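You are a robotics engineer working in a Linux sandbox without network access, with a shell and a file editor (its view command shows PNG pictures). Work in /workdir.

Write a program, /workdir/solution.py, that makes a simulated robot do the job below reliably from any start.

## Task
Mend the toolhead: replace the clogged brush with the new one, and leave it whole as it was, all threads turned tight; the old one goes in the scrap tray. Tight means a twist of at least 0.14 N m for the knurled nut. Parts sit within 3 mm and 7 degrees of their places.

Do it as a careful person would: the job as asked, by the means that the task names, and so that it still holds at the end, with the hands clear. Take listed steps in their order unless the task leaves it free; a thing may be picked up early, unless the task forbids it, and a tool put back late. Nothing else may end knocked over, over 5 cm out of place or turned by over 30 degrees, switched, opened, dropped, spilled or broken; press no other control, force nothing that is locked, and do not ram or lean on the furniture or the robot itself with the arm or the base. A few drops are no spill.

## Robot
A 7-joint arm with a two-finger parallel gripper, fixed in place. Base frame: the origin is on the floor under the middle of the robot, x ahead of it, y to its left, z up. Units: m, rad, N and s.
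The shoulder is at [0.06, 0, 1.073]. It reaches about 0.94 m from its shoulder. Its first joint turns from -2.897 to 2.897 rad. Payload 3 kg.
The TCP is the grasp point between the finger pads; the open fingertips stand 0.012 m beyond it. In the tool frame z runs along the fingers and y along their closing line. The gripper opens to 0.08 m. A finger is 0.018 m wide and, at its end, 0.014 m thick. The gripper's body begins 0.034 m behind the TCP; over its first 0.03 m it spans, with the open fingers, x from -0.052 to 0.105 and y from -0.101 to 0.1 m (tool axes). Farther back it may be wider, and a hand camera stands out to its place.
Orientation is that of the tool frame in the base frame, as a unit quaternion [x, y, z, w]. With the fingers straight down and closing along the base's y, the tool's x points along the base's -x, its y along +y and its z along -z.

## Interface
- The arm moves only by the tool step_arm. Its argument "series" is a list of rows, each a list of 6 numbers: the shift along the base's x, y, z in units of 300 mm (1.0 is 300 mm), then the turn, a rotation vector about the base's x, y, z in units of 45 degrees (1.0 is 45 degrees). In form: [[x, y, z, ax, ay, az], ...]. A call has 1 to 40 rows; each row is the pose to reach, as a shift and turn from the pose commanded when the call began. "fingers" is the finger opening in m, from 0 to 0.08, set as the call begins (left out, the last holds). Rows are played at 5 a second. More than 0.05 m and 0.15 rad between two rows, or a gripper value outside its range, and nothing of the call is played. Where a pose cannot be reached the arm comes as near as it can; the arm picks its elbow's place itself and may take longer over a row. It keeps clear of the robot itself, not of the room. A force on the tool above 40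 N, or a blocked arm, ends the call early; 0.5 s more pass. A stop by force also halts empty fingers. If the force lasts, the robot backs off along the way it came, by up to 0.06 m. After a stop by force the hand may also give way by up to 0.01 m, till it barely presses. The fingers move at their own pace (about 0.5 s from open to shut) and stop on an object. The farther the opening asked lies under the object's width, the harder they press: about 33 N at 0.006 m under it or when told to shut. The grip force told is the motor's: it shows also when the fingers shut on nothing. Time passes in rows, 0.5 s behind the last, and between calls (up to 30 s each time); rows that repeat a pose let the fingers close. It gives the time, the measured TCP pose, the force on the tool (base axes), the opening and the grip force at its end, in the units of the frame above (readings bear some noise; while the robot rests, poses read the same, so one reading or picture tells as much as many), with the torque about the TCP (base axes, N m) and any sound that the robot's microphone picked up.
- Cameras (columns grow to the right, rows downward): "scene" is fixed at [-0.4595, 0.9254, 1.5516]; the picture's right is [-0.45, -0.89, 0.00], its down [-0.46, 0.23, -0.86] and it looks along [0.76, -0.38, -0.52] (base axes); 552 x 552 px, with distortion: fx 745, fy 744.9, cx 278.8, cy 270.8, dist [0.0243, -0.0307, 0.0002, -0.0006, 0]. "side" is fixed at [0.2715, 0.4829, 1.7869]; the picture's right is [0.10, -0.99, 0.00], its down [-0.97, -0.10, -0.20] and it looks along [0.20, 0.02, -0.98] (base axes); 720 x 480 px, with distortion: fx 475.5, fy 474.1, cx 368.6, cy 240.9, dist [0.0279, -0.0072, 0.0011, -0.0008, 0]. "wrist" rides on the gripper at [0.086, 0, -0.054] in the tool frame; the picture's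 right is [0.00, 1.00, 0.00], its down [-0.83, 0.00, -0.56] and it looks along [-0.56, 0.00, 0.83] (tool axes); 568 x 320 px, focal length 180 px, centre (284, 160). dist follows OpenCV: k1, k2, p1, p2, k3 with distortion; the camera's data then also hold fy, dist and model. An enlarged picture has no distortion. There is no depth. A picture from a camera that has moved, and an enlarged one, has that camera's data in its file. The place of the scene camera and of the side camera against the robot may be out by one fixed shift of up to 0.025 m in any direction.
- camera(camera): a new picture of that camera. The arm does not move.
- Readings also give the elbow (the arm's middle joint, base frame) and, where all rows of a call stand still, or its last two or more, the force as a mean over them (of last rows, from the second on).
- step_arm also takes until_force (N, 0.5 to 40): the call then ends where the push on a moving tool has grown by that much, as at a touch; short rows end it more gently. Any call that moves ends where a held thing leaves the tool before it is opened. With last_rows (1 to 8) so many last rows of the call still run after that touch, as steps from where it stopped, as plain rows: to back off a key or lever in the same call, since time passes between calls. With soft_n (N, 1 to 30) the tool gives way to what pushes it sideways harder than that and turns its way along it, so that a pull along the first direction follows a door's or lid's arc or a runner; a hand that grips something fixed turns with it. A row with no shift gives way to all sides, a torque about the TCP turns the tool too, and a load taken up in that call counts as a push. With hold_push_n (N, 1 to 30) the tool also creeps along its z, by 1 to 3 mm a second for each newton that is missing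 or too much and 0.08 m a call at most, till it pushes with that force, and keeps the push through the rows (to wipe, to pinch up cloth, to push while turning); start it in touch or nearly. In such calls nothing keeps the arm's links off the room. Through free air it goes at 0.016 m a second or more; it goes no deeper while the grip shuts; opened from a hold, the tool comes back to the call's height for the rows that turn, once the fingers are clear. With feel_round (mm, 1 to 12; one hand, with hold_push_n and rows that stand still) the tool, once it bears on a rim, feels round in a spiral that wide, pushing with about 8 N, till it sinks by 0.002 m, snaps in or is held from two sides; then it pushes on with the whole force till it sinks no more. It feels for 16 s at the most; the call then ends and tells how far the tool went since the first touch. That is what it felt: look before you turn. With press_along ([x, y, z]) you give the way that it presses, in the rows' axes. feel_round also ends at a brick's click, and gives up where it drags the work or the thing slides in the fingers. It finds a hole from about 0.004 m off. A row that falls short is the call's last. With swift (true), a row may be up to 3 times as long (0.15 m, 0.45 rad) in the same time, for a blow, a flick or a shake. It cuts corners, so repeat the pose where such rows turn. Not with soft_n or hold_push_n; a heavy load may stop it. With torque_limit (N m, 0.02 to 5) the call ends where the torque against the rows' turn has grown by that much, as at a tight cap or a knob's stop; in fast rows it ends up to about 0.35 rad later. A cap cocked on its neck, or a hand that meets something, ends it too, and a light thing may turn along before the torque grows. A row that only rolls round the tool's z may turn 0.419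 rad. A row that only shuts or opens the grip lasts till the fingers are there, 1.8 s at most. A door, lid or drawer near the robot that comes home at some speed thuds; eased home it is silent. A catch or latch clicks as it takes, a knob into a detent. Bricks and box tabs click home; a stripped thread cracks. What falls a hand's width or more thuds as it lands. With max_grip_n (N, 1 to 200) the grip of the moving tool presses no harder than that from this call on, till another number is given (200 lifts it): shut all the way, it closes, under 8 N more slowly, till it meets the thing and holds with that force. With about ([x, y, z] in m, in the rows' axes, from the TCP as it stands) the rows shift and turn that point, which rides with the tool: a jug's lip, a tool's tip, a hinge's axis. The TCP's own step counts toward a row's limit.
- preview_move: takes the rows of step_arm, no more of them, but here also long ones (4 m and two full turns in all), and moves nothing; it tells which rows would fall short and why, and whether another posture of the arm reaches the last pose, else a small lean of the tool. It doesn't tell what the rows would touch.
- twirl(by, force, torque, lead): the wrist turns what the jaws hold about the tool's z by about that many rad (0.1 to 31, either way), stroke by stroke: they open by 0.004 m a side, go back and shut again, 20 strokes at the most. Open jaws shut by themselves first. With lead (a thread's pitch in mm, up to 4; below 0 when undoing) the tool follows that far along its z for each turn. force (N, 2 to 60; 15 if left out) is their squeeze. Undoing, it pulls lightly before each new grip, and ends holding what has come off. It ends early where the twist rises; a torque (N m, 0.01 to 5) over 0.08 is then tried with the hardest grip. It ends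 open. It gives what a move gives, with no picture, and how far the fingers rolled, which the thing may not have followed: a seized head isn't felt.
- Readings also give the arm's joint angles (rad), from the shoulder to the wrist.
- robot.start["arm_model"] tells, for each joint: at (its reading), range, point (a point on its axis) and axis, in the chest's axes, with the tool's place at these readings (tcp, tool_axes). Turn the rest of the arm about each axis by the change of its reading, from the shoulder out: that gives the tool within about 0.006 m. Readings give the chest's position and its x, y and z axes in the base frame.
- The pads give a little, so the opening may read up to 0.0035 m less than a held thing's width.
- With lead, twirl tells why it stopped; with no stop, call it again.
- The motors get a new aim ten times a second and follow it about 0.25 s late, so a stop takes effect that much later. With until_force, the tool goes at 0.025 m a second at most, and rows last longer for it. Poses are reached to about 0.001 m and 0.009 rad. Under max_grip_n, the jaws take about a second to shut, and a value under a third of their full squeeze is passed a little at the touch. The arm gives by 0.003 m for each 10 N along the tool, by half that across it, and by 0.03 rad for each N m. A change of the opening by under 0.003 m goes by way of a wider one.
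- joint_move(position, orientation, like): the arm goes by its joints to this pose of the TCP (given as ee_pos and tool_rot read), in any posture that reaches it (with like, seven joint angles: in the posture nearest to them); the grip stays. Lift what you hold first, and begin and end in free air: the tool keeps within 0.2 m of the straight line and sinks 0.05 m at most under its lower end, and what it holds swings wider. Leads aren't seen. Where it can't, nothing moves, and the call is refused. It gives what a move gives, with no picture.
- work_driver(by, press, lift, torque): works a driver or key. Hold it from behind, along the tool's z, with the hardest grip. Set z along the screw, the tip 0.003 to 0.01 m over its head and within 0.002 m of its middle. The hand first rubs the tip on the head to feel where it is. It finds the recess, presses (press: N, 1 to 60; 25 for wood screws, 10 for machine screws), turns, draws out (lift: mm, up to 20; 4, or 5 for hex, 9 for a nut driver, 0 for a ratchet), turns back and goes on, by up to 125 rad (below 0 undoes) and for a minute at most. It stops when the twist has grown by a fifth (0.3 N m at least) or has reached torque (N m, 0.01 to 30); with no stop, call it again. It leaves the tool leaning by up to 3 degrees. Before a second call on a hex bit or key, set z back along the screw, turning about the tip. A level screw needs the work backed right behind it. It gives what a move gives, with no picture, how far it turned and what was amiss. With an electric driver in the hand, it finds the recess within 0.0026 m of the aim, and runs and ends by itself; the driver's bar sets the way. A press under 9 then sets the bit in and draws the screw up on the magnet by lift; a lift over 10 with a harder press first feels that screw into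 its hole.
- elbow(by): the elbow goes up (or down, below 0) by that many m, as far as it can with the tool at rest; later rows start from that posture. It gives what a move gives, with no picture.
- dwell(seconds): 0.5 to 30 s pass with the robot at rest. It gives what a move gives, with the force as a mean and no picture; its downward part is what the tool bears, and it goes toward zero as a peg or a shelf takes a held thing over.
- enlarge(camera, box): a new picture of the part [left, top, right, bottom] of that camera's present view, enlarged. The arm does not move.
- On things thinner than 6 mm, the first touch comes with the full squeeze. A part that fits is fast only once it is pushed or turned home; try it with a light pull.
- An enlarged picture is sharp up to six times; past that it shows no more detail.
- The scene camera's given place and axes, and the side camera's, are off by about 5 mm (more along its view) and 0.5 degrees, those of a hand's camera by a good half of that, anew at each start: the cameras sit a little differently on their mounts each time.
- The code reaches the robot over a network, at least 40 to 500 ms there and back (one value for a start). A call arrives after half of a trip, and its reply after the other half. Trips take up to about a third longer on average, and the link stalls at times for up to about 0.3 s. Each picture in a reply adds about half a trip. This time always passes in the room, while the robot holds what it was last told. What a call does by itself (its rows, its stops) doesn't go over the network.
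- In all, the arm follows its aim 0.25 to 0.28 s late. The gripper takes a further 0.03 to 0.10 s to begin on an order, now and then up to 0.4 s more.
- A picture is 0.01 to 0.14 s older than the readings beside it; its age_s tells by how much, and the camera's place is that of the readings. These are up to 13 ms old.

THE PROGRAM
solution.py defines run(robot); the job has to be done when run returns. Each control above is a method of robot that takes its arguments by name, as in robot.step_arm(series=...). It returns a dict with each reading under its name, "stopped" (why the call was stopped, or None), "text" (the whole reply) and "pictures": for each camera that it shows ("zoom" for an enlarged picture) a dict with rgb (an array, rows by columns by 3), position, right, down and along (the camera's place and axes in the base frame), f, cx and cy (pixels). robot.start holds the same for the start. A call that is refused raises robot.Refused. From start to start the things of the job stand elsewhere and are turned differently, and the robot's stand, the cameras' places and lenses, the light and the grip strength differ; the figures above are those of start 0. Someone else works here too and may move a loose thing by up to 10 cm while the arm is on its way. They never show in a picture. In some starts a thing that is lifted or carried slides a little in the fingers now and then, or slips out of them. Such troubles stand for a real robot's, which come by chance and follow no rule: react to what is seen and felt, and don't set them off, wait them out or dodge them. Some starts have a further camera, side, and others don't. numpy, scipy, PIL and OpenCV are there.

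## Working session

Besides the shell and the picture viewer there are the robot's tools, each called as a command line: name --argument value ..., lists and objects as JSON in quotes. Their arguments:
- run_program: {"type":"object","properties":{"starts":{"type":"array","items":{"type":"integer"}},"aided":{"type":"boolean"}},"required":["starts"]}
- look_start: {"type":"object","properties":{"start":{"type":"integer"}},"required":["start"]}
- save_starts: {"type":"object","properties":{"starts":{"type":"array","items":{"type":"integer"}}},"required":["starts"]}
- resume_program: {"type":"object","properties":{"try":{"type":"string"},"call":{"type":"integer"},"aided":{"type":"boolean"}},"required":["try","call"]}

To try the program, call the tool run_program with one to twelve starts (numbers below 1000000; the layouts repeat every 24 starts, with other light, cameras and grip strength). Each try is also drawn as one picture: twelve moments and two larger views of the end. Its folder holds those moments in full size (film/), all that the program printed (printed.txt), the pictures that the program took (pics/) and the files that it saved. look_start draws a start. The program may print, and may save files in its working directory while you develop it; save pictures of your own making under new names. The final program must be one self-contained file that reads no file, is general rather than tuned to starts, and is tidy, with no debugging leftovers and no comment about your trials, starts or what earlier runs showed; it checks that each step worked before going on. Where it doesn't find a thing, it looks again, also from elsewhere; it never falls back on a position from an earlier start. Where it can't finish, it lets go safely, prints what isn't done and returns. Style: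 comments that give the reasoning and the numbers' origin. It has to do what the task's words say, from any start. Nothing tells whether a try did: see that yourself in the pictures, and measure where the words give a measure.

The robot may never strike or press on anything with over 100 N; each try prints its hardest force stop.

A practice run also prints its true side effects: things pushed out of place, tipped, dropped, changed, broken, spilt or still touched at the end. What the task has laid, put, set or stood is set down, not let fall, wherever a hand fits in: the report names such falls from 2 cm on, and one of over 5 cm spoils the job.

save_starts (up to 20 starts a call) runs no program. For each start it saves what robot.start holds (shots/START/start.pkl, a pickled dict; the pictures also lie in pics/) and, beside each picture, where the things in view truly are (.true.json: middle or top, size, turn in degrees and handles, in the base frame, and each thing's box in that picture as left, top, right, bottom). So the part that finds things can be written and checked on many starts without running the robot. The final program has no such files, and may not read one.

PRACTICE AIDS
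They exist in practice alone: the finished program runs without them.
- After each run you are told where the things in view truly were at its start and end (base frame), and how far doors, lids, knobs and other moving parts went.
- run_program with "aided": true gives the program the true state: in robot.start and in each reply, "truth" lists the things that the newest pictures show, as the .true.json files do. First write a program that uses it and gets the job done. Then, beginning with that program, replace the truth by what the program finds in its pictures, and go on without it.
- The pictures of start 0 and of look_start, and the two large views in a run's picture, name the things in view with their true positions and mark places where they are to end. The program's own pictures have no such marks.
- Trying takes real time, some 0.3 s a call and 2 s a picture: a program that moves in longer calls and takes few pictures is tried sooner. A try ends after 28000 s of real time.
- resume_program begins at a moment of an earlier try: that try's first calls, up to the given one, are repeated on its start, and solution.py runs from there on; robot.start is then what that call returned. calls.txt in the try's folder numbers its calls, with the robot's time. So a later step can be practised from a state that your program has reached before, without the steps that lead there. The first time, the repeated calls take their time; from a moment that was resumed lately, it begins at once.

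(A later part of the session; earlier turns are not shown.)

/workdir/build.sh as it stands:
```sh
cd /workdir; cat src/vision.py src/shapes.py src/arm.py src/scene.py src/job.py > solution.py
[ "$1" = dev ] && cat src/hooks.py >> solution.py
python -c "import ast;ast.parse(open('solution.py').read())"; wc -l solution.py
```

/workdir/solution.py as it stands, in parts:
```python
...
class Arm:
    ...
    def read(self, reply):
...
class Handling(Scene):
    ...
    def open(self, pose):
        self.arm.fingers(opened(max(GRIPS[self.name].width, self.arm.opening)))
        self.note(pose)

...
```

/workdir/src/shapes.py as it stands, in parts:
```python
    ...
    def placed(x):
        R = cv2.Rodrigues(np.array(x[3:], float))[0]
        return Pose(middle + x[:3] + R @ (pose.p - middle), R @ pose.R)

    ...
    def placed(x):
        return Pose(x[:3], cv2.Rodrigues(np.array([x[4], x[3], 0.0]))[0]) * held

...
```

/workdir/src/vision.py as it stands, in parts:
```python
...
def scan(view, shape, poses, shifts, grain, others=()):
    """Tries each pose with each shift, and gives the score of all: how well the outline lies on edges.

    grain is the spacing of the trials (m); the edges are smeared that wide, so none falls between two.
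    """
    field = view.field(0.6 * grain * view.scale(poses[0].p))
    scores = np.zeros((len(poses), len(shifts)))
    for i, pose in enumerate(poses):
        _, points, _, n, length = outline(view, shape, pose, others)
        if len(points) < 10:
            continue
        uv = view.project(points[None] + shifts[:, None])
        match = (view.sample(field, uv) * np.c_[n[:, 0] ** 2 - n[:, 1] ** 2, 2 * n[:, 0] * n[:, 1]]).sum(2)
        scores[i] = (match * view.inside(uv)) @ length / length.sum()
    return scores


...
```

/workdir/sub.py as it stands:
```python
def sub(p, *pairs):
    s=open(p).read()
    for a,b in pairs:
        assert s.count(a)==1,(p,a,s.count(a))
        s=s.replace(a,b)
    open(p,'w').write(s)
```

```bash
cd /workdir && cat src/shapes.py; sed -n 128,225p src/scene.py
```

```text
# ---------------------------------------------------------------------------------------------
# The things of the job. Sizes in mm, as measured on the parts; z = 0 is each one's foot.
# ---------------------------------------------------------------------------------------------

# The dock's plate and pocket, and the toolhead's black cube where it leaves the pocket.
DOCK = [box(55, 36.1, 0, 3, lines="t"), box(32, 32.1, 3, 25, lines="t"), box(22.5, 22.5, 25, 54, lines="b"),
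        rod(19, 54, 62, lines=""), rod(11.7, 62, 78, lines="")]
# The cap is clear, so its inner rims show too.
CAP = [rod(22, 0, 106.8, solid=False), cone(22, 19.7, 106.8, 108.8, solid=False, lines="t"),
       circle(20, 104.8), circle(19.6, 0)]
NUT = [rod(16.2, 0, 43.2, bore=6.5), circle(5.9, 43), circle(6.7, 44), circle(12.5, 0)]
# The rubber buffer and the brass sleeve are alike but for their colour.
RING = [rod(10.5, 0, 11.7, bore=5.2), circle(5.2, 0.2), circle(5.2, 11.5)]
# The brushes have the same handle and collar; on the old one dried paint thickens the ferrule and the bristles.
HANDLE = [cone(1.6, 3.5, 0, 48, lines="bs"), rod(9.4, 48, 58), rod(4.1, 58, 73, lines="s"),
          cone(4.1, 3.5, 73, 87, lines="st")]
NEW_BRUSH = HANDLE + [rod(3.45, 87, 99, lines="st"), cone(3.4, 2.8, 99, 108.5, lines="st"),
                      cone(2.8, 3.3, 108.5, 112.5, lines="s"), cone(3.3, 2.6, 112.5, 118, lines="s"),
                      cone(2.6, 0.8, 118, 123, lines="s")]
OLD_BRUSH = HANDLE + [rod(3.7, 87, 109, lines="s"), cone(3.7, 4.2, 109, 113, lines="s"),
                      cone(4.2, 3.3, 113, 119, lines="s"), cone(3.3, 1.2, 119, 123, lines="s")]
BRUSH_LENGTH = 124 * MM
BLOCK = [box(65, 25, 0, 52)]
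# The tray is 30 high, but its rim is rounded.
TRAY = [box(90, 55, 0, 28.3, solid=False, lines="t")]

# In the order in which lost things are searched for: what may carry or hide another comes first.
SHAPES = {"dock": DOCK, "block": BLOCK, "tray": TRAY, "cap": CAP, "nut": NUT, "old brush": OLD_BRUSH,
          "new brush": NEW_BRUSH, "sleeve": RING, "buffer": RING}
OBLONG = ("dock", "tray", "block")
RINGS = ["buffer", "sleeve"]      # from the bottom up
BRUSHES = ("old brush", "new brush")

# Height of each part's foot over the table in the whole toolhead.
SEAT = {"old brush": 30 * MM, "new brush": 30 * MM, "buffer": 88 * MM, "sleeve": 100 * MM, "nut": 72 * MM,
        "cap": 54 * MM}
RING_SEATS = (58 * MM, 70 * MM)   # the feet of the two rings, along a brush
THREAD = 5.5 * MM                 # the nut's travel: 3.5 turns of 1.5 mm
BLOCK_HOLE = 35 * MM              # each of the block's two holes, from its middle
BLOCK_SEAT = 4 * MM               # the foot of a brush that stands in the block
FLOORS = {"tray": 4 * MM, "block": 52 * MM, "dock": 3 * MM}      # where a part may come to lie, over the table

# A fit counts if over half of the outline lies on edges; the rest may be lost in shadow or against a like colour.
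SURE = 0.52


def top_of(shape):
    return max(piece.z1 for piece in shape)


def middle_of(shape, pose):
    return pose.out(top_of(shape) / 2 * UP)


def is_level(pose):
    """Whether a part lies, or leans far, rather than stands on either end."""
    return abs(pose.axis[2]) < 0.9


def direction_of(pose):
    """The way in which the top of a part that lies points."""
    return np.arctan2(pose.axis[1], pose.axis[0])


def flipped(shape, pose):
    """The pose with foot and top exchanged."""
    return pose * Pose(top_of(shape) * UP, turn("x", np.pi))


def lying(name, direction, prop=0.0):
    """The pose of a part on its side, its middle over the origin and its top toward that direction.

    prop is how far its top (below 0: its foot) is raised by leaning on something, in rad.
    """
    shape = SHAPES[name]
    # A brush rests on its collar and its tip.
    R = turn("z", direction) @ turn("y", np.pi / 2 - (prop or (-0.11 if name in BRUSHES else 0.0)))
    half = top_of(shape) / 2
    return Pose(max(*(piece.a for piece in shape), half * abs(prop)) * UP - half * R[:, 2], R)


def resting(name, any_way):
    """The poses in which a thing can rest on the floor at the origin: upright only, or any way."""
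    if name in OBLONG:
        return [standing(0, 0, 0, yaw) for yaw in np.radians(np.arange(0, 180, 7.5))]
    if name in BRUSHES:      # flat, or with one end on the tray's rim
        return [lying(name, d, prop) for d in np.radians(np.arange(0, 360, 5)) for prop in (0, 0.27, -0.27)]
    poses = [standing(0, 0, 0)] + [standing(0, 0, 12 * MM)] * (name == "sleeve")      # that one on the buffer
    # End for end the round parts look nearly alike; a closer look settles that later.
    return poses + [lying(name, d) for d in np.radians(np.arange(0, 180, 10)) if any_way]


def ramp(value, none, full):
    return np.clip((value - none) / (full - none), 0, 1)


def colour(rgb, name):
    """How much each pixel has this colour (0 to 1). Ratios of channels hardly change with the light.

    As (green against red, green against blue) the table is about (0.23, 0), metal and the cap (0, 0),
    wood (-0.1, 0.15), the tray (-0.48, 0.05), the buffer (-0.47, 0.17), brass (-0.13, 0.4), the nut (0.4, -0.33),
    a brush's handle (-0.2, 0) and the dried paint (0.36, 0.24).
    """
    if " or " in name:
        return np.max([colour(rgb, one) for one in name.split(" or ")], axis=0)
    if name.startswith("not "):
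        return 1 - colour(rgb, name[4:])
    r, g, b = np.moveaxis(rgb + 4, -1, 0)
    green, yellow = (g - r) / (g + r), (g - b) / (g + b)
    # Each test ramps from a value that rules the colour out to one that is sure.
    tests = {"table": [(green, 0.05, 0.11), (yellow, -0.2, -0.14)],
             "metal": [(np.abs(green), 0.09, 0.05), (yellow, 0.09, 0.05)],
             "pale": [(green, 0.2, 0.13), (green, -0.2, -0.1), (np.abs(yellow), 0.1, 0.06)],
             "wood": [(green, -0.35, -0.27), (yellow - green, 0.04, 0.12), (yellow, 0.02, 0.07)],
             "brass": [(green, -0.34, -0.26), (green, 0.2, 0.12), (yellow, 0.16, 0.24)],
             "red": [(green, -0.15, -0.3)],
             "rubber": [(green, -0.25, -0.35), (yellow, 0.08, 0.13)],
             "blue": [(yellow, -0.1, -0.2)],
             "maroon": [(green, 0.0, -0.1), (yellow, 0.13, 0.08)],
             "paint": [(green, 0.14, 0.24), (yellow, 0.08, 0.15)]}
    return np.prod([ramp(*test) for test in tests[name]], axis=0)


def spread_over(xs, ys, zs):
    return np.array([[x, y, z] for x in xs for y in ys for z in zs], float) * MM


# Each thing's colours, and points on and beside it that show them. The dock's plate mirrors the light's tint, so it
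# need only be pale; bare table 15 mm round it tells it from the leaflet's drawings.
LOOKS = {"dock": {"pale": spread_over((-48, -38, 38, 48), (-28, 0, 28), (3,)),
                  "table": np.vstack([spread_over((-70, 70), (-25, 0, 25), (0,)),
                                      spread_over((-40, 0, 40), (-51, 51), (0,))])},
         "tray": {"red": spread_over((-75, -25, 25, 75), (-40, 0, 40), (28,))},
         "block": {"wood": spread_over((-55, -18, 0, 18, 55), (-17, 17), (52,))},
         "nut": {"blue": spread_over((-8, 8), (-8, 8), (8, 22, 36))},
         "cap": {"pale": spread_over((-9, 9), (-9, 9), (15, 55, 95))},
         "buffer": {"red": spread_over((-5, 5), (-5, 5), (6,)), "not red": spread_over((0,), (-22, 22), (-8, 6, 20))},
         "sleeve": {"brass": spread_over((-5, 5), (-5, 5), (6,))},
         "old brush": {"paint": spread_over((0,), (0,), (102, 108, 114)),
                       "not table": spread_over((0,), (0,), (30, 42, 65, 78))},
         # Its ferrule shows, or else the rings that have slid over it.
         "new brush": {"maroon": spread_over((0,), (0,), (30, 42, 53)),
                       "metal or brass or rubber": spread_over((0,), (0,), (92, 103)),
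                       "not maroon": spread_over((0,), (-11, 11), (15, 35))}}


def search(views, name, poses, spots, grain=4 * MM, others=()):
    """Looks for a thing in any of the poses, moved to any of the spots.

    Gives the pose of each separate find, the best first.
    """
    shape = SHAPES[name]
    masks = [view.uncovered([]) for view in views]
    paints = {tint: [colour(view.rgb, tint) * mask for view, mask in zip(views, masks)] for tint in LOOKS[name]}
    plain = np.array([~hidden(spots + middle_of(shape, poses[0]), view.camera.p, others) for view in views])

    def shares(images, pose, marks, k):
        """For each picture and each of the spots k, the images' mean over the marks."""
        points = spots[k, None] + pose.out(marks)
        return plain[:, k] * [(view.sample(image, uv) * view.inside(uv)).mean(-1)
                              for view, image in zip(views, images) for uv in [view.project(points)]]

    finds = []
    for pose in poses:
        k, worst = np.arange(len(spots)), np.ones(len(spots))
        for tint, marks in LOOKS[name].items():
            if len(k):
                # What is not wholly in one picture at least counts for less: a corner tells too little.
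                seen = shares(masks, pose, marks, k)
                worst = np.minimum(worst, shares(paints[tint], pose, marks, k).sum(0) / np.maximum(seen.sum(0), 1.3))
                k, seen, worst = k[worst > 0.45], seen[:, worst > 0.45], worst[worst > 0.45]
        # The outline depends on the line of sight, so it is made anew for each 6 cm tile.
        tiles = np.floor(spots[k, :2] / 0.06) @ [1, 1000]
        for tile in (tiles == number for number in np.unique(tiles)):
            near = spots[k[tile]]
            centre = near.mean(0)
            edges = np.vstack([scan(view, shape, [pose.moved(centre)], near - centre, grain, others) for view in views])
            # A find in several pictures counts for more than a find in one.
            score = worst[tile] * (edges * seen[:, tile]).sum(0) / (seen[:, tile].sum(0) + 0.5)
            finds.append((score.max(), pose.moved(near[score.argmax()])))
    separate = []
    for score, pose in sorted(finds, key=lambda find: -find[0]):
        # A small or half hidden thing shows half of its colours and half of its edges, which scores a quarter.
        middle = middle_of(shape, pose)
        if score > 0.2 and all(np.linalg.norm(middle - middle_of(shape, other)) > 0.03 for other in separate):
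            separate.append(pose)
    return separate


def fit_resting(views, shape, pose, within, others=(), loose=False):
    """The exact pose of a thing that rests within that distance of pose. Gives that and the support.

    Its height and lean are taken as known, unless loose; then it takes pictures from two sides.
    """
    middle = middle_of(shape, pose)

    def placed(x):
        R = cv2.Rodrigues(np.array(x[3:], float))[0]
        return Pose(middle + x[:3] + R @ (pose.p - middle), R @ pose.R)

    grain = max(within / 8, 0.7 * MM)
    shifts = np.vstack([grid(within, grain) + z * UP for z in (np.arange(-6, 6.1, 2) * MM if loose else [0])])
    # A step of turn moves the thing's ends by about 1.5 mm.
    step = max(1.5 * MM / np.linalg.norm(np.vstack(rims(shape, pose)) - middle, axis=1).max(), 0.02)
    turnable = shape[0].kind == "box" or is_level(pose)
    yaws = step * np.arange(-5, 6) if turnable else [0]
    trials = [placed([0, 0, 0, 0, 0, yaw]) for yaw in yaws]
    scores = sum(scan(view, shape, trials, shifts, grain, others) for view in views)
    i, j = np.unravel_index(scores.argmax(), scores.shape)
    rise, lean = (3 * MM, 0.08) if loose else (0.05 * MM, 1e-6)
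    x, fit = refine(views, lambda x: (shape, placed(x), None), [*shifts[j], 0, 0, yaws[i]],
                    [3 * MM, 3 * MM, rise, lean, lean, 0.05 if turnable else 1e-6], others)
    return placed(x), fit


def ring_colour(views, name, pose, others):
    """The share of a ring's face and side, as far as they show, that has its colour."""
    ring = RING[0]
    points = pose.out(np.vstack([ring.rim(z * MM, r * MM) for z, r in ((0, 8), (4, 10.5), (8, 10.5), (11.7, 8))]))
    shares = []
    for view in views:
        shown = points[~hidden(points, view.camera.p, [(RING, pose), view.hand, *others])]
        if len(shown):
            shares.append(view.sample(colour(view.rgb, next(iter(LOOKS[name]))), view.project(shown)[None]).ravel())
    # Seen from straight above, the lower ring does not show at all.
    return np.concatenate(shares).mean() if sum(map(len, shares)) > 15 else 1.0


def paleness(views, pose, others):
    """How much more the cap's colour shows within its outline than 2 to 8 mm round it (0 to 1)."""
    contrasts = []
    for view in views:
        shown, pale = view.uncovered(others), colour(view.rgb, "pale")
        inside = shown * (1 - view.uncovered([(CAP, pose)]))
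        away = ndimage.distance_transform_edt(inside == 0) / view.scale(pose.p)
        around = shown * (away > 2 * MM) * (away < 8 * MM)
        contrasts.append((pale * inside).sum() / (inside.sum() + 1) - (pale * around).sum() / (around.sum() + 1))
    return max(np.mean(contrasts), 0)


def fit_held(view, shape, held):
    """How a part lies in the fingers, given how it last lay (tool frame). Gives that and the support.

    The pads fix it across their closing line; it can only slide along them and swing between them.
    """
    def placed(x):
        return Pose(x[:3], cv2.Rodrigues(np.array([x[4], x[3], 0.0]))[0]) * held

    steps = np.arange(-12, 12.1) * MM
    shifts = np.array([[x, 0, z] for x in steps for z in steps])
    swings = np.arange(-0.4, 0.41, 0.025)
    scores = scan(view, shape, [view.tool * placed([0, 0, 0, s, 0]) for s in swings], shifts @ view.tool.R.T, MM)
    # Of two like fits the nearer one is likelier.
    scores *= 1 - 0.7 * np.abs(swings)[:, None] - 8 * np.linalg.norm(shifts, axis=1)
    i, j = np.unravel_index(scores.argmax(), scores.shape)
    stayed, slid = (refine([view], lambda x: (shape, view.tool * placed(x), None), start,
                           [MM, 0.7 * MM, MM, 0.02, 0.007], reaches=(1.6 * MM, 1.2 * MM, 0.8 * MM, 0.5 * MM))
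                    for start in (np.zeros(5), [*shifts[j], swings[i], 0]))
    # From one side a slide with a swing can look like neither, so it has to explain clearly more of the outline.
    x, fit = slid if 1 - slid[1] < 0.72 * (1 - stayed[1]) else stayed
    return placed(x), fit


def calibrate(views, dock):
    """The dock's pose and the wrist camera's mount error, from views of the dock from all round.

    A mount error turns with the hand and the dock does not, so the two can be told apart.
    """
    shape = DOCK + raised([rod(22.5, 0, 109, lines="")], SEAT["cap"] / MM)

    def alone(view, rise):
        pose, _ = fit_resting([view], shape, dock.moved(rise * UP), 20 * MM)
        return refine([view], lambda x: (shape, standing(*x), None), [*pose.p, pose.yaw], [5 * MM] * 3 + [0.05])

    def model(x):
        return shape, standing(*x[:4]), x[4:]

    # The height that the wide pictures gave can be centimetres off, and one fit draws in from about 1 cm.
    rises = np.arange(-3, 4) * 0.012
    fits = [max((alone(view, rise) for rise in rises), key=lambda found: found[1]) for view in views]
    good = {view: x for view, (x, fit) in zip(views, fits) if fit > 0.7}
    if len(good) < 4:
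        return dock, np.zeros(6), 0.0
    pairs = [match(view, shape, standing(*x), MM) for view, x in good.items()]
    # The camera sits about 3 mm and 0.3 degrees off its given place.
    start = np.r_[np.median(list(good.values()), axis=0), np.zeros(6)]
    spread = np.r_[[0.02] * 3, 0.1, [4 * MM] * 3, [0.007] * 3]
    x, fit = refine(good, model, solve(good, pairs, model, start, start, spread), spread)
    return standing(*x[:4]), x[4:], fit


class Table:
    """A map of the table from wide pictures: its height, where it is bare, and where something tall stands."""

    CELL = 5 * MM

    def __init__(self, views, shoulder):
        self.views, self.foot = views, shoulder[:2]
        line = np.arange(-1.2, 1.2, self.CELL)
        self.corner = self.foot - 1.2
        self.xy = np.dstack(np.meshgrid(line, line, indexing="ij")) + self.foot
        # Only at the table's true height do the pictures, laid flat, agree on where it shows.
        levels = np.arange(shoulder[2] - 0.5, shoulder[2] - 0.2, 0.01)
        self.z = max(levels, key=self.agreement)
        self.update([])

    def laid_flat(self, z, bodies=(), step=1):
        """For each picture and cell: whether the cell is in plain view, and whether it shows bare table."""
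        xy = self.xy[::step, ::step]
        points = np.dstack([xy, np.full(xy.shape[:2], z)])
        seen, bare = [], []
        for view in self.views:
            uv = view.project(points)
            clear = cv2.erode(view.uncovered(bodies), np.ones((5, 5)))
            seen.append(view.inside(uv) & (view.camera.into(points)[..., 2] > 0.05) & (view.sample(clear, uv) > 0.5))
            bare.append(seen[-1] & (view.sample(colour(view.rgb, "table"), uv) > 0.5))
        return np.array(seen), np.array(bare)

    def agreement(self, z):
        seen, bare = self.laid_flat(z, step=2)
        shared = (seen.sum(0) > 1) & bare.any(0)
        return (bare.sum(0) == seen.sum(0))[shared].sum() / (shared.sum() + 100)

    def update(self, bodies):
        """Redraws the map, given the things that are known."""
        def hull(cells):
            corners = cv2.convexHull(np.array(cells, np.int32)[:, ::-1])
            return cv2.fillConvexPoly(np.zeros(self.xy.shape[:2], np.uint8), corners, 1) > 0

        in_frame, bare = self.laid_flat(self.z)
        seen = self.laid_flat(self.z, bodies)[0]
        # Closing bridges flecks of paint on the table; opening cuts off bluish print on other things.
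        bare = ndimage.binary_opening(ndimage.binary_closing(bare.any(0), iterations=1), iterations=3)
        labels, count = ndimage.label(bare)
        if count == 0:
            raise Trouble("the table is not in view")
        self.bare = labels == np.bincount(labels[bare]).argmax()
        cells = np.argwhere(self.bare)
        self.top = hull(cells)
        # Between the robot and the table is free air. All else that is not explained counts as tall.
        air = hull([*cells, (self.foot - self.corner) / self.CELL]) & ~self.top
        explained = self.bare | ndimage.binary_dilation(air, iterations=4) | (in_frame.any(0) & ~seen.any(0))
        tall = ndimage.binary_opening(~explained, iterations=3)
        distance = ndimage.distance_transform_edt
        self.to_tall = (distance(~tall) - distance(tall)) * self.CELL
        self.to_clutter = distance(self.bare) * self.CELL
        self.to_edge = distance(self.top) * self.CELL

    def at(self, layer, points):
        cells = np.round((np.asarray(points)[..., :2] - self.corner) / self.CELL).astype(int).clip(0, len(layer) - 1)
        return layer[cells[..., 0], cells[..., 1]]

    def spots(self, where):
        return np.c_[self.xy[where], np.full(where.sum(), self.z)]

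    def board_gaps(self, points):
        """The gap to the tall things (the leaflet, 0.27 m high): if they were upright, and as it leans back."""
        height = points[:, 2] - self.table.z
        gap = self.table.at(self.table.to_tall, points) + 2 * np.maximum(height - 0.27, 0)
        return gap.min(), (gap + 0.4 * height).min()

    def yaws(self, point):
        return self.arm.bearing(point) + self.arm.YAWS

    def obstacles(self, ignore):
        """Points on the things. The hand comes from above, so each counts as a column down to the table."""
        tops = np.vstack([points for body in self.bodies(ignore) for points in rims(*body)])
        tops = np.unique(np.round(tops / (2 * MM)), axis=0) * 2 * MM
        points = np.vstack([tops - depth * UP for depth in np.arange(0, 0.17, 0.012)])
        return points[points[:, 2] > self.table.z]

    def awkwardness(self, s, things, opening):
        """The cost of a stance among these obstacles: under 2 it is easy, over 20 the hand touches something."""
        arm, high = self.arm, at_height(s, self.table.z + 0.27)
        slack = min(arm.ease(s), arm.ease(high), arm.ease(self.vantage(high)))
        if slack < 0:
            return np.inf
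        hand_gap, *arm_gaps = (gap_between(things, *body) for body in arm.bodies(s, opening))
        # The hand feels a touch and stops, but the wrist and the forearm do not.
        if min(arm_gaps) < 2 * MM:
            return np.inf
        points = arm.hull(s)
        upright, leaning = self.board_gaps(points)
        gap, height = min(hand_gap, *arm_gaps, leaning), points[:, 2].min() - self.table.z
        # 3 cm of room and of reach are plenty, and 1 cm over the table; then the shortest turn wins.
        lack = np.maximum([0.03 - gap, 0.3 * (0.04 - upright), 0.6 * (0.03 - slack), 0.01 - height], 0)
        failures = sum((np.abs(s - other) < [0.03, 0.03, 0.03, 0.6, 0.2]).all() for other in self.shunned)
        touches = hand_gap < 2 * MM or height < 0
        return lack @ lack / 0.01 ** 2 + 0.05 * abs(s[3] - arm.stance[3]) + 3 * failures + 20 * touches

    def best(self, stances, ignore, opening=0.07):
        """Of these stances the one with most room and reach, as (cost, stance)."""
        things = self.obstacles(ignore)
        return cheapest((self.awkwardness(s, things, opening), s) for s in stances)

    def parking(self):
        """Bare spots for the held part where the hand (0.12 m round) has room: the best first, 6 cm or more apart."""
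        table, arm = self.table, self.arm
        spots = table.spots((table.to_clutter > 0.04) & (table.to_edge > 0.05))
        radius = np.linalg.norm((spots - arm.shoulder)[:, :2], axis=1)

        def nearer_than(room, point):
            return np.maximum(room - np.linalg.norm((spots - point)[:, :2], axis=1), 0)

        tall = self.name == "cap"
        cost = np.linalg.norm(spots - self.places["dock"].p, axis=1)
        for other, pose in self.places.items():
            cost += 8 * nearer_than(0.19 if other in ("tray", "cap") else 0.21 if tall else 0.14, pose.p)
            if tall and other in OBLONG:
                # A hand that leans toward the robot has its wrist low, 0.2 m that way.
                cost += 4 * nearer_than(0.14, pose.p - 0.2 * heading(arm.bearing(pose.p)))
        # Round parts roll if they topple, so they are kept away from the table's edge and from the end of reach.
        for room in (table.at(table.to_edge, spots), 0.92 - radius):
            cost += 40 * np.maximum(0.22 - room, 0) ** 2
        cost += 8 * np.maximum(0.15 - table.at(table.to_tall, spots), 0)
        rest, chosen = spots[[k for k in cost.argsort() if 0.42 < radius[k] < 0.81]], []
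        while len(rest) and len(chosen) < 30:
            chosen.append(rest[0])
            rest = rest[np.linalg.norm(rest - rest[0], axis=1) > 0.06]
        return chosen

    def aloft(self, s):
        """The stance, raised till the hand and its load pass 2 cm over a whole toolhead."""
        return at_height(s, s[2] + self.seat("cap").p[2] + top_of(CAP) + 0.02 - self.swept(s)[:, 2].min())

    @staticmethod
    def vantage(s):
        """A leaning hand has its fingers in the camera's way, so it looks from a little behind."""
        return np.r_[s[:3] + 0.085 * np.sin(max(s[4], 0)) * heading(s[3]), s[3:]]

    def lookout(self, point, side):
        """A stance from which the camera sees the point at a slant, looking that many rad off the arm's bearing."""
        bearing = self.arm.bearing(point)
        s = self.aloft(stance(point - 0.07 * heading(bearing + side), bearing + side, 0))
        # Nearer than 0.38 m to the shoulder the arm folds onto itself.
        s[:3] += max(0.38 - np.linalg.norm((s[:3] - self.arm.shoulder)[:2]), 0) * heading(bearing)
        for _ in range(40):
            if self.arm.slack(s) > 0.01 and self.board_gaps(self.swept(s))[1] > 0.03:
                break
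            s[:3] -= 0.01 * heading(bearing)
        return s

    def travel(self, goal):
        """Rises, goes over everything and ends aloft over goal; nearer to the robot where need be."""
        arm = self.arm
        z = max(self.aloft(arm.stance + k * (goal - arm.stance))[2] for k in (0, 0.5, 1))
        start, end = at_height(arm.stance, max(z, arm.pose.p[2])), at_height(goal, z)
        least = min(arm.ease(start), arm.ease(end), 0.01) - MM

        def drawn_in(s, radius):
            out = (s[:3] - arm.shoulder)[:2]
            return np.r_[arm.shoulder[:2] + out * min(1, radius / np.linalg.norm(out)), s[2:]]
```

```bash
cd /workdir && grep -n -i "trial\|earlier\|showed\|debug\|TODO\|\bstart [0-9]" src/vision.py src/shapes.py src/arm.py src/scene.py src/job.py
python - <<'E'
from sub import sub
sub('src/vision.py',("grain is the spacing of the trials (m); the edges are smeared that wide, so none falls between two.","grain is the spacing of the shifts (m); the edges are smeared that wide, so none falls between two."))
sub('src/shapes.py',("    trials = [placed([0, 0, 0, 0, 0, yaw]) for yaw in yaws]\n    scores = sum(scan(view, shape, trials, shifts","    poses = [placed([0, 0, 0, 0, 0, yaw]) for yaw in yaws]\n    scores = sum(scan(view, shape, poses, shifts"))
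E
bash build.sh dev; python -m pyflakes solution.py 2>&1 | head
```

```text
src/vision.py:297:    grain is the spacing of the trials (m); the edges are smeared that wide, so none falls between two.
src/shapes.py:209:    trials = [placed([0, 0, 0, 0, 0, yaw]) for yaw in yaws]
src/shapes.py:210:    scores = sum(scan(view, shape, trials, shifts, grain, others) for view in views)
2194 solution.py
python3.13: No module named pyflakes
```

run_program --starts '[202,203,204,206,207,208,209,210,211,212,213,214]'

```text
start 202: the program ran to its end; ended at 832 s after 420 calls; force stops 0; side effects: none; picture: runs/042_start202/film.png
truly, at the start (base frame, m): new brush middle [0.326, 0.521, 0.806], turned -84.0 degrees; knurled nut middle [0.438, 0.438, 0.834], turned -45.0 degrees; storage cap middle [0.438, 0.438, 0.849], turned -45.0 degrees; clogged brush middle [0.438, 0.438, 0.832], turned -45.0 degrees; scrap tray top [0.672, 0.322, 0.744], turned -70.0 degrees; toolhead body middle [0.438, 0.438, 0.783], turned -45.0 degrees
truly, at the end (base frame, m): new brush middle [0.437, 0.439, 0.832], turned -92.0 degrees; knurled nut middle [0.438, 0.438, 0.834], turned -2.0 degrees; storage cap middle [0.438, 0.438, 0.849], turned -65.0 degrees; clogged brush middle [0.664, 0.32, 0.752], turned -162.0 degrees; scrap tray top [0.672, 0.323, 0.744], turned -70.0 degrees; scrap tray middle [0.672, 0.323, 0.755], turned -70.0 degrees; toolhead body middle [0.438, 0.438, 0.783], turned -44.0 degrees; brush block middle [0.322, 0.555, 0.766], turned -84.0 degrees
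END | The toolhead is mended, and the old brush is in the tray.

start 203: the program ran to its end; ended at 819 s after 424 calls; force stops 0; side effects: none; picture: runs/042_start203/film.png
truly, at the start (base frame, m): new brush middle [0.449, 0.602, 0.806], turned -64.0 degrees; knurled nut middle [0.544, 0.544, 0.834], turned -45.0 degrees; storage cap middle [0.544, 0.544, 0.849], turned -45.0 degrees; clogged brush middle [0.544, 0.544, 0.832], turned -45.0 degrees; scrap tray top [0.793, 0.338, 0.744], turned -32.0 degrees; toolhead body middle [0.544, 0.544, 0.783], turned -45.0 degrees; brush block middle [0.434, 0.634, 0.766], turned -64.0 degrees
truly, at the end (base frame, m): new brush middle [0.545, 0.546, 0.832], turned -65.0 degrees; knurled nut middle [0.544, 0.545, 0.834], turned -40.0 degrees; storage cap middle [0.544, 0.545, 0.849], turned -53.0 degrees; clogged brush middle [0.788, 0.341, 0.752], turned 57.0 degrees; scrap tray top [0.793, 0.338, 0.744], turned -32.0 degrees; scrap tray middle [0.793, 0.338, 0.755], turned -32.0 degrees; toolhead body middle [0.544, 0.545, 0.783], turned -44.0 degrees
END | The toolhead is mended, and the old brush is in the tray.

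start 204: the program ran to its end; ended at 883 s after 412 calls; force stops 0; side effects: none; picture: runs/042_start204/film.png
truly, at the start (base frame, m): new brush middle [0.415, 0.628, 0.806], turned -60.0 degrees; knurled nut middle [0.474, 0.544, 0.834], turned -45.0 degrees; storage cap middle [0.474, 0.544, 0.849], turned -45.0 degrees; clogged brush middle [0.474, 0.544, 0.832], turned -45.0 degrees; scrap tray top [0.703, 0.399, 0.744], turned -11.0 degrees
truly, at the end (base frame, m): new brush middle [0.473, 0.543, 0.832], turned -58.0 degrees; knurled nut middle [0.474, 0.544, 0.834], turned -7.0 degrees; storage cap middle [0.474, 0.544, 0.849], turned -75.0 degrees; clogged brush middle [0.7, 0.399, 0.752], turned 68.0 degrees; scrap tray top [0.704, 0.401, 0.744], turned -11.0 degrees; scrap tray middle [0.704, 0.401, 0.755], turned -11.0 degrees; toolhead body middle [0.474, 0.544, 0.783], turned -45.0 degrees; brush block middle [0.398, 0.659, 0.766], turned -60.0 degrees
END | The toolhead is mended, and the old brush is in the tray.

start 206: the program ran to its end; ended at 776 s after 441 calls; force stops 0; side effects: none; picture: runs/042_start206/film.png
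truly, at the start (base frame, m): new brush middle [0.438, 0.748, 0.806], turned -25.0 degrees; knurled nut middle [0.544, 0.615, 0.834], turned -45.0 degrees; storage cap middle [0.544, 0.615, 0.849], turned -45.0 degrees; clogged brush middle [0.544, 0.615, 0.832], turned -45.0 degrees; scrap tray top [0.641, 0.416, 0.744], turned -32.0 degrees
truly, at the end (base frame, m): new brush middle [0.546, 0.614, 0.832], turned -24.0 degrees; knurled nut middle [0.544, 0.615, 0.834], turned 42.0 degrees; storage cap middle [0.544, 0.615, 0.849], turned -26.0 degrees; clogged brush middle [0.638, 0.418, 0.752], turned 82.0 degrees; scrap tray top [0.642, 0.416, 0.744], turned -32.0 degrees; scrap tray middle [0.642, 0.416, 0.755], turned -32.0 degrees; toolhead body middle [0.544, 0.615, 0.783], turned -45.0 degrees
END | The toolhead is mended, and the old brush is in the tray.

start 207: the program ran to its end; ended at 855 s after 425 calls; force stops 0; side effects: none; picture: runs/042_start207/film.png
truly, at the start (base frame, m): new brush middle [0.64, 0.248, 0.806], turned -113.0 degrees; knurled nut middle [0.72, 0.05, 0.834], turned -90.0 degrees; storage cap middle [0.72, 0.05, 0.849], turned -90.0 degrees; clogged brush middle [0.72, 0.05, 0.832], turned -90.0 degrees; scrap tray top [0.687, -0.279, 0.744], turned -112.0 degrees; brush block middle [0.653, 0.28, 0.766], turned -113.0 degrees; toolhead body middle [0.72, 0.05, 0.783], turned -90.0 degrees
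truly, at the end (base frame, m): new brush middle [0.719, 0.051, 0.832], turned -112.0 degrees; knurled nut middle [0.72, 0.05, 0.834], turned -40.0 degrees; storage cap middle [0.72, 0.05, 0.849], turned -109.0 degrees; clogged brush middle [0.687, -0.282, 0.752], turned 172.0 degrees; scrap tray top [0.687, -0.279, 0.744], turned -112.0 degrees; scrap tray middle [0.687, -0.279, 0.755], turned -112.0 degrees; toolhead body middle [0.72, 0.05, 0.783], turned -90.0 degrees
END | The toolhead is mended, and the old brush is in the tray.

start 208: the program ran to its end; ended at 945 s after 408 calls; force stops 0; side effects: none; picture: runs/042_start208/film.png
truly, at the start (base frame, m): new brush middle [0.216, 0.773, 0.806], turned -56.0 degrees; knurled nut middle [0.403, 0.615, 0.834], turned -45.0 degrees; storage cap middle [0.403, 0.615, 0.849], turned -45.0 degrees; clogged brush middle [0.403, 0.615, 0.832], turned -45.0 degrees; scrap tray top [0.629, 0.474, 0.744], turned -38.0 degrees; toolhead body middle [0.403, 0.615, 0.783], turned -45.0 degrees; scrap tray middle [0.629, 0.474, 0.755], turned -38.0 degrees
truly, at the end (base frame, m): new brush middle [0.404, 0.615, 0.832], turned -51.0 degrees; knurled nut middle [0.403, 0.615, 0.834], turned -6.0 degrees; storage cap middle [0.403, 0.615, 0.849], turned -76.0 degrees; clogged brush middle [0.627, 0.478, 0.752], turned 75.0 degrees; scrap tray top [0.629, 0.474, 0.744], turned -38.0 degrees; scrap tray middle [0.629, 0.474, 0.755], turned -38.0 degrees; toolhead body middle [0.403, 0.615, 0.783], turned -45.0 degrees
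END | The toolhead is mended, and the old brush is in the tray.

start 209: the program ran to its end; ended at 800 s after 416 calls; force stops 0; side effects: none; picture: runs/042_start209/film.png
truly, at the start (base frame, m): new brush middle [0.39, 0.667, 0.806], turned -60.0 degrees; knurled nut middle [0.438, 0.58, 0.834], turned -45.0 degrees; storage cap middle [0.438, 0.58, 0.849], turned -45.0 degrees; clogged brush middle [0.438, 0.58, 0.832], turned -45.0 degrees; scrap tray top [0.685, 0.407, 0.744], turned -80.0 degrees; toolhead body middle [0.438, 0.58, 0.783], turned -45.0 degrees; brush block middle [0.373, 0.698, 0.766], turned -60.0 degrees; scrap tray middle [0.685, 0.407, 0.755], turned -80.0 degrees
truly, at the end (base frame, m): new brush middle [0.437, 0.58, 0.832], turned -59.0 degrees; knurled nut middle [0.438, 0.58, 0.834], turned -5.0 degrees; storage cap middle [0.438, 0.58, 0.849], turned -75.0 degrees; clogged brush middle [0.683, 0.41, 0.752], turned 47.0 degrees; scrap tray top [0.683, 0.406, 0.744], turned -80.0 degrees; scrap tray middle [0.683, 0.406, 0.755], turned -80.0 degrees; toolhead body middle [0.438, 0.58, 0.783], turned -45.0 degrees; leaflet middle [0.695, 0.775, 0.873], turned -36.0 degrees
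END | The toolhead is mended, and the old brush is in the tray.

start 210: the program ran to its end; ended at 810 s after 411 calls; force stops 0; side effects: none; picture: runs/042_start210/film.png
truly, at the start (base frame, m): new brush middle [0.282, 0.663, 0.806], turned -7.0 degrees; knurled nut middle [0.474, 0.544, 0.834], turned -45.0 degrees; storage cap middle [0.474, 0.544, 0.849], turned -45.0 degrees; clogged brush middle [0.474, 0.544, 0.832], turned -45.0 degrees; scrap tray top [0.736, 0.365, 0.744], turned -63.0 degrees; toolhead body middle [0.474, 0.544, 0.783], turned -45.0 degrees
truly, at the end (base frame, m): new brush middle [0.474, 0.544, 0.832], turned -7.0 degrees; knurled nut middle [0.474, 0.544, 0.834], turned -46.0 degrees; storage cap middle [0.474, 0.544, 0.849], turned -75.0 degrees; clogged brush middle [0.735, 0.366, 0.752], turned 55.0 degrees; scrap tray top [0.736, 0.365, 0.744], turned -63.0 degrees; scrap tray middle [0.736, 0.365, 0.755], turned -63.0 degrees; toolhead body middle [0.474, 0.544, 0.783], turned -45.0 degrees
END | The toolhead is mended, and the old brush is in the tray.

start 211: the program ran to its end; ended at 893 s after 428 calls; force stops 0; side effects: none; picture: runs/042_start211/film.png
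truly, at the start (base frame, m): new brush middle [0.314, 0.57, 0.806], turned -43.0 degrees; knurled nut middle [0.438, 0.509, 0.834], turned -45.0 degrees; storage cap middle [0.438, 0.509, 0.849], turned -45.0 degrees; clogged brush middle [0.438, 0.509, 0.832], turned -45.0 degrees; scrap tray top [0.713, 0.325, 0.744], turned -30.0 degrees
truly, at the end (base frame, m): new brush middle [0.437, 0.508, 0.832], turned -51.0 degrees; knurled nut middle [0.438, 0.509, 0.834], turned -27.0 degrees; storage cap middle [0.438, 0.509, 0.849], turned -75.0 degrees; clogged brush middle [0.713, 0.327, 0.752], turned 62.0 degrees; scrap tray top [0.714, 0.325, 0.744], turned -30.0 degrees; scrap tray middle [0.714, 0.325, 0.755], turned -30.0 degrees; toolhead body middle [0.438, 0.509, 0.783], turned -45.0 degrees
END | The toolhead is mended, and the old brush is in the tray.

start 212: the program ran to its end; ended at 928 s after 410 calls; force stops 0; side effects: none; picture: runs/042_start212/film.png
truly, at the start (base frame, m): new brush middle [0.106, 0.726, 0.806], turned -82.0 degrees; knurled nut middle [0.191, 0.615, 0.834], turned -45.0 degrees; storage cap middle [0.191, 0.615, 0.849], turned -45.0 degrees; clogged brush middle [0.191, 0.615, 0.832], turned -45.0 degrees; scrap tray top [0.488, 0.514, 0.744], turned -15.0 degrees; toolhead body middle [0.191, 0.615, 0.783], turned -45.0 degrees
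truly, at the end (base frame, m): new brush middle [0.192, 0.614, 0.832], turned -81.0 degrees; knurled nut middle [0.191, 0.615, 0.834], turned -11.0 degrees; storage cap middle [0.191, 0.615, 0.849], turned -75.0 degrees; clogged brush middle [0.488, 0.52, 0.752], turned 56.0 degrees; scrap tray top [0.487, 0.517, 0.744], turned -15.0 degrees; scrap tray middle [0.487, 0.517, 0.755], turned -15.0 degrees; toolhead body middle [0.191, 0.615, 0.783], turned -45.0 degrees
END | The toolhead is mended, and the old brush is in the tray.

start 213: the program ran to its end; ended at 875 s after 427 calls; force stops 0; side effects: none; picture: runs/042_start213/film.png
truly, at the start (base frame, m): new brush middle [0.456, 0.651, 0.806], turned -35.0 degrees; knurled nut middle [0.474, 0.544, 0.834], turned -45.0 degrees; storage cap middle [0.474, 0.544, 0.849], turned -45.0 degrees; clogged brush middle [0.474, 0.544, 0.832], turned -45.0 degrees; scrap tray top [0.697, 0.371, 0.744], turned -33.0 degrees; toolhead body middle [0.474, 0.544, 0.783], turned -45.0 degrees; brush block middle [0.427, 0.671, 0.766], turned -35.0 degrees
truly, at the end (base frame, m): new brush middle [0.473, 0.544, 0.832], turned -32.0 degrees; knurled nut middle [0.473, 0.545, 0.834], turned -4.0 degrees; storage cap middle [0.473, 0.545, 0.849], turned -65.0 degrees; clogged brush middle [0.697, 0.372, 0.752], turned 46.0 degrees; scrap tray top [0.698, 0.371, 0.744], turned -33.0 degrees; scrap tray middle [0.698, 0.371, 0.755], turned -33.0 degrees; toolhead body middle [0.473, 0.545, 0.783], turned -45.0 degrees; leaflet middle [0.768, 0.68, 0.873], turned -24.0 degrees; brush block middle [0.427, 0.671, 0.766], turned -35.0 degrees
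END | The toolhead is mended, and the old brush is in the tray.

start 214: the program ran to its end; ended at 784 s after 402 calls; force stops 0; side effects: none; picture: runs/042_start214/film.png
truly, at the start (base frame, m): new brush middle [0.314, 0.578, 0.806], turned -11.0 degrees; knurled nut middle [0.438, 0.509, 0.834], turned -45.0 degrees; storage cap middle [0.438, 0.509, 0.849], turned -45.0 degrees; clogged brush middle [0.438, 0.509, 0.832], turned -45.0 degrees; scrap tray top [0.66, 0.311, 0.744], turned -34.0 degrees; scrap tray middle [0.66, 0.311, 0.755], turned -34.0 degrees
truly, at the end (base frame, m): new brush middle [0.438, 0.508, 0.832], turned -51.0 degrees; knurled nut middle [0.438, 0.509, 0.834], turned -7.0 degrees; storage cap middle [0.438, 0.509, 0.849], turned -55.0 degrees; clogged brush middle [0.657, 0.309, 0.752], turned 91.0 degrees; scrap tray top [0.661, 0.309, 0.744], turned -34.0 degrees; scrap tray middle [0.661, 0.309, 0.755], turned -34.0 degrees; toolhead body middle [0.438, 0.509, 0.783], turned -45.0 degrees; leaflet middle [0.588, 0.677, 0.873], turned -47.0 degrees
END | The toolhead is mended, and the old brush is in the tray.
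```

View /workdir/runs/042_start213/film.png

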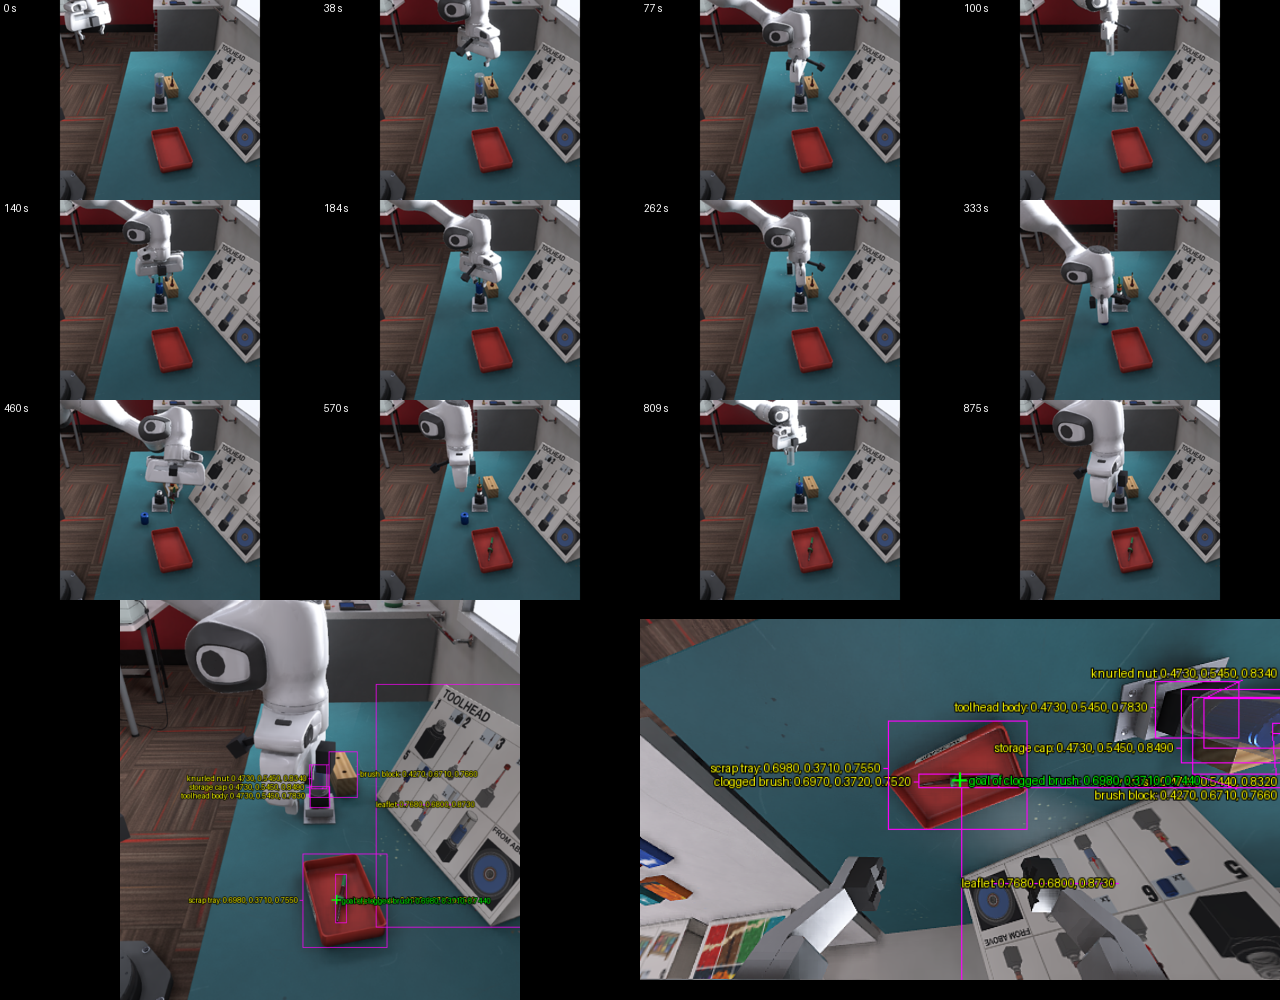

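```bash
cd /workdir; bash build.sh; cp solution.py old/solution_043.py
awk 'length>120' solution.py | wc -l; grep -n "open(\|pickle\|truth\|print(\|import " solution.py
python - <<'E'
import ast,re,collections
src=open('solution.py').read(); t=ast.parse(src)
names=[n.name for n in ast.walk(t) if isinstance(n,(ast.FunctionDef,ast.ClassDef))]
names+=[x.id for n in t.body if isinstance(n,ast.Assign) for x in ast.walk(n.targets[0]) if isinstance(x,ast.Name)]
print('unused:',[n for n in set(names) if len(re.findall(r'\b'+n+r'\b',src))<2])
E
grep -h "rose to the torque" runs/04[12]_*/log.txt | wc -l; grep -L "snap" runs/04[12]_*/log.txt
```

```text
2029 solution.py
0
15:import copy
16:from contextlib import suppress
17:from dataclasses import dataclass
18:from functools import partial
20:import cv2
21:import numpy as np
22:from scipy import ndimage
23:from scipy.spatial.transform import Rotation as Rot
1616:    def open(self, pose):
1621:        self.open(pose)
1760:            self.open(arm.pose * self.held)
1823:            self.open(self.seat("nut").moved(THREAD * min(stroke / 5, 1) * UP))
1993:                print("Trouble:", trouble)
2026:        print("Stopping:", reason)
2029:    print("Not done: " + "; ".join(undone) if undone else "The toolhead is mended, and the old brush is in the tray.")
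unused: ['__mul__']
24
```

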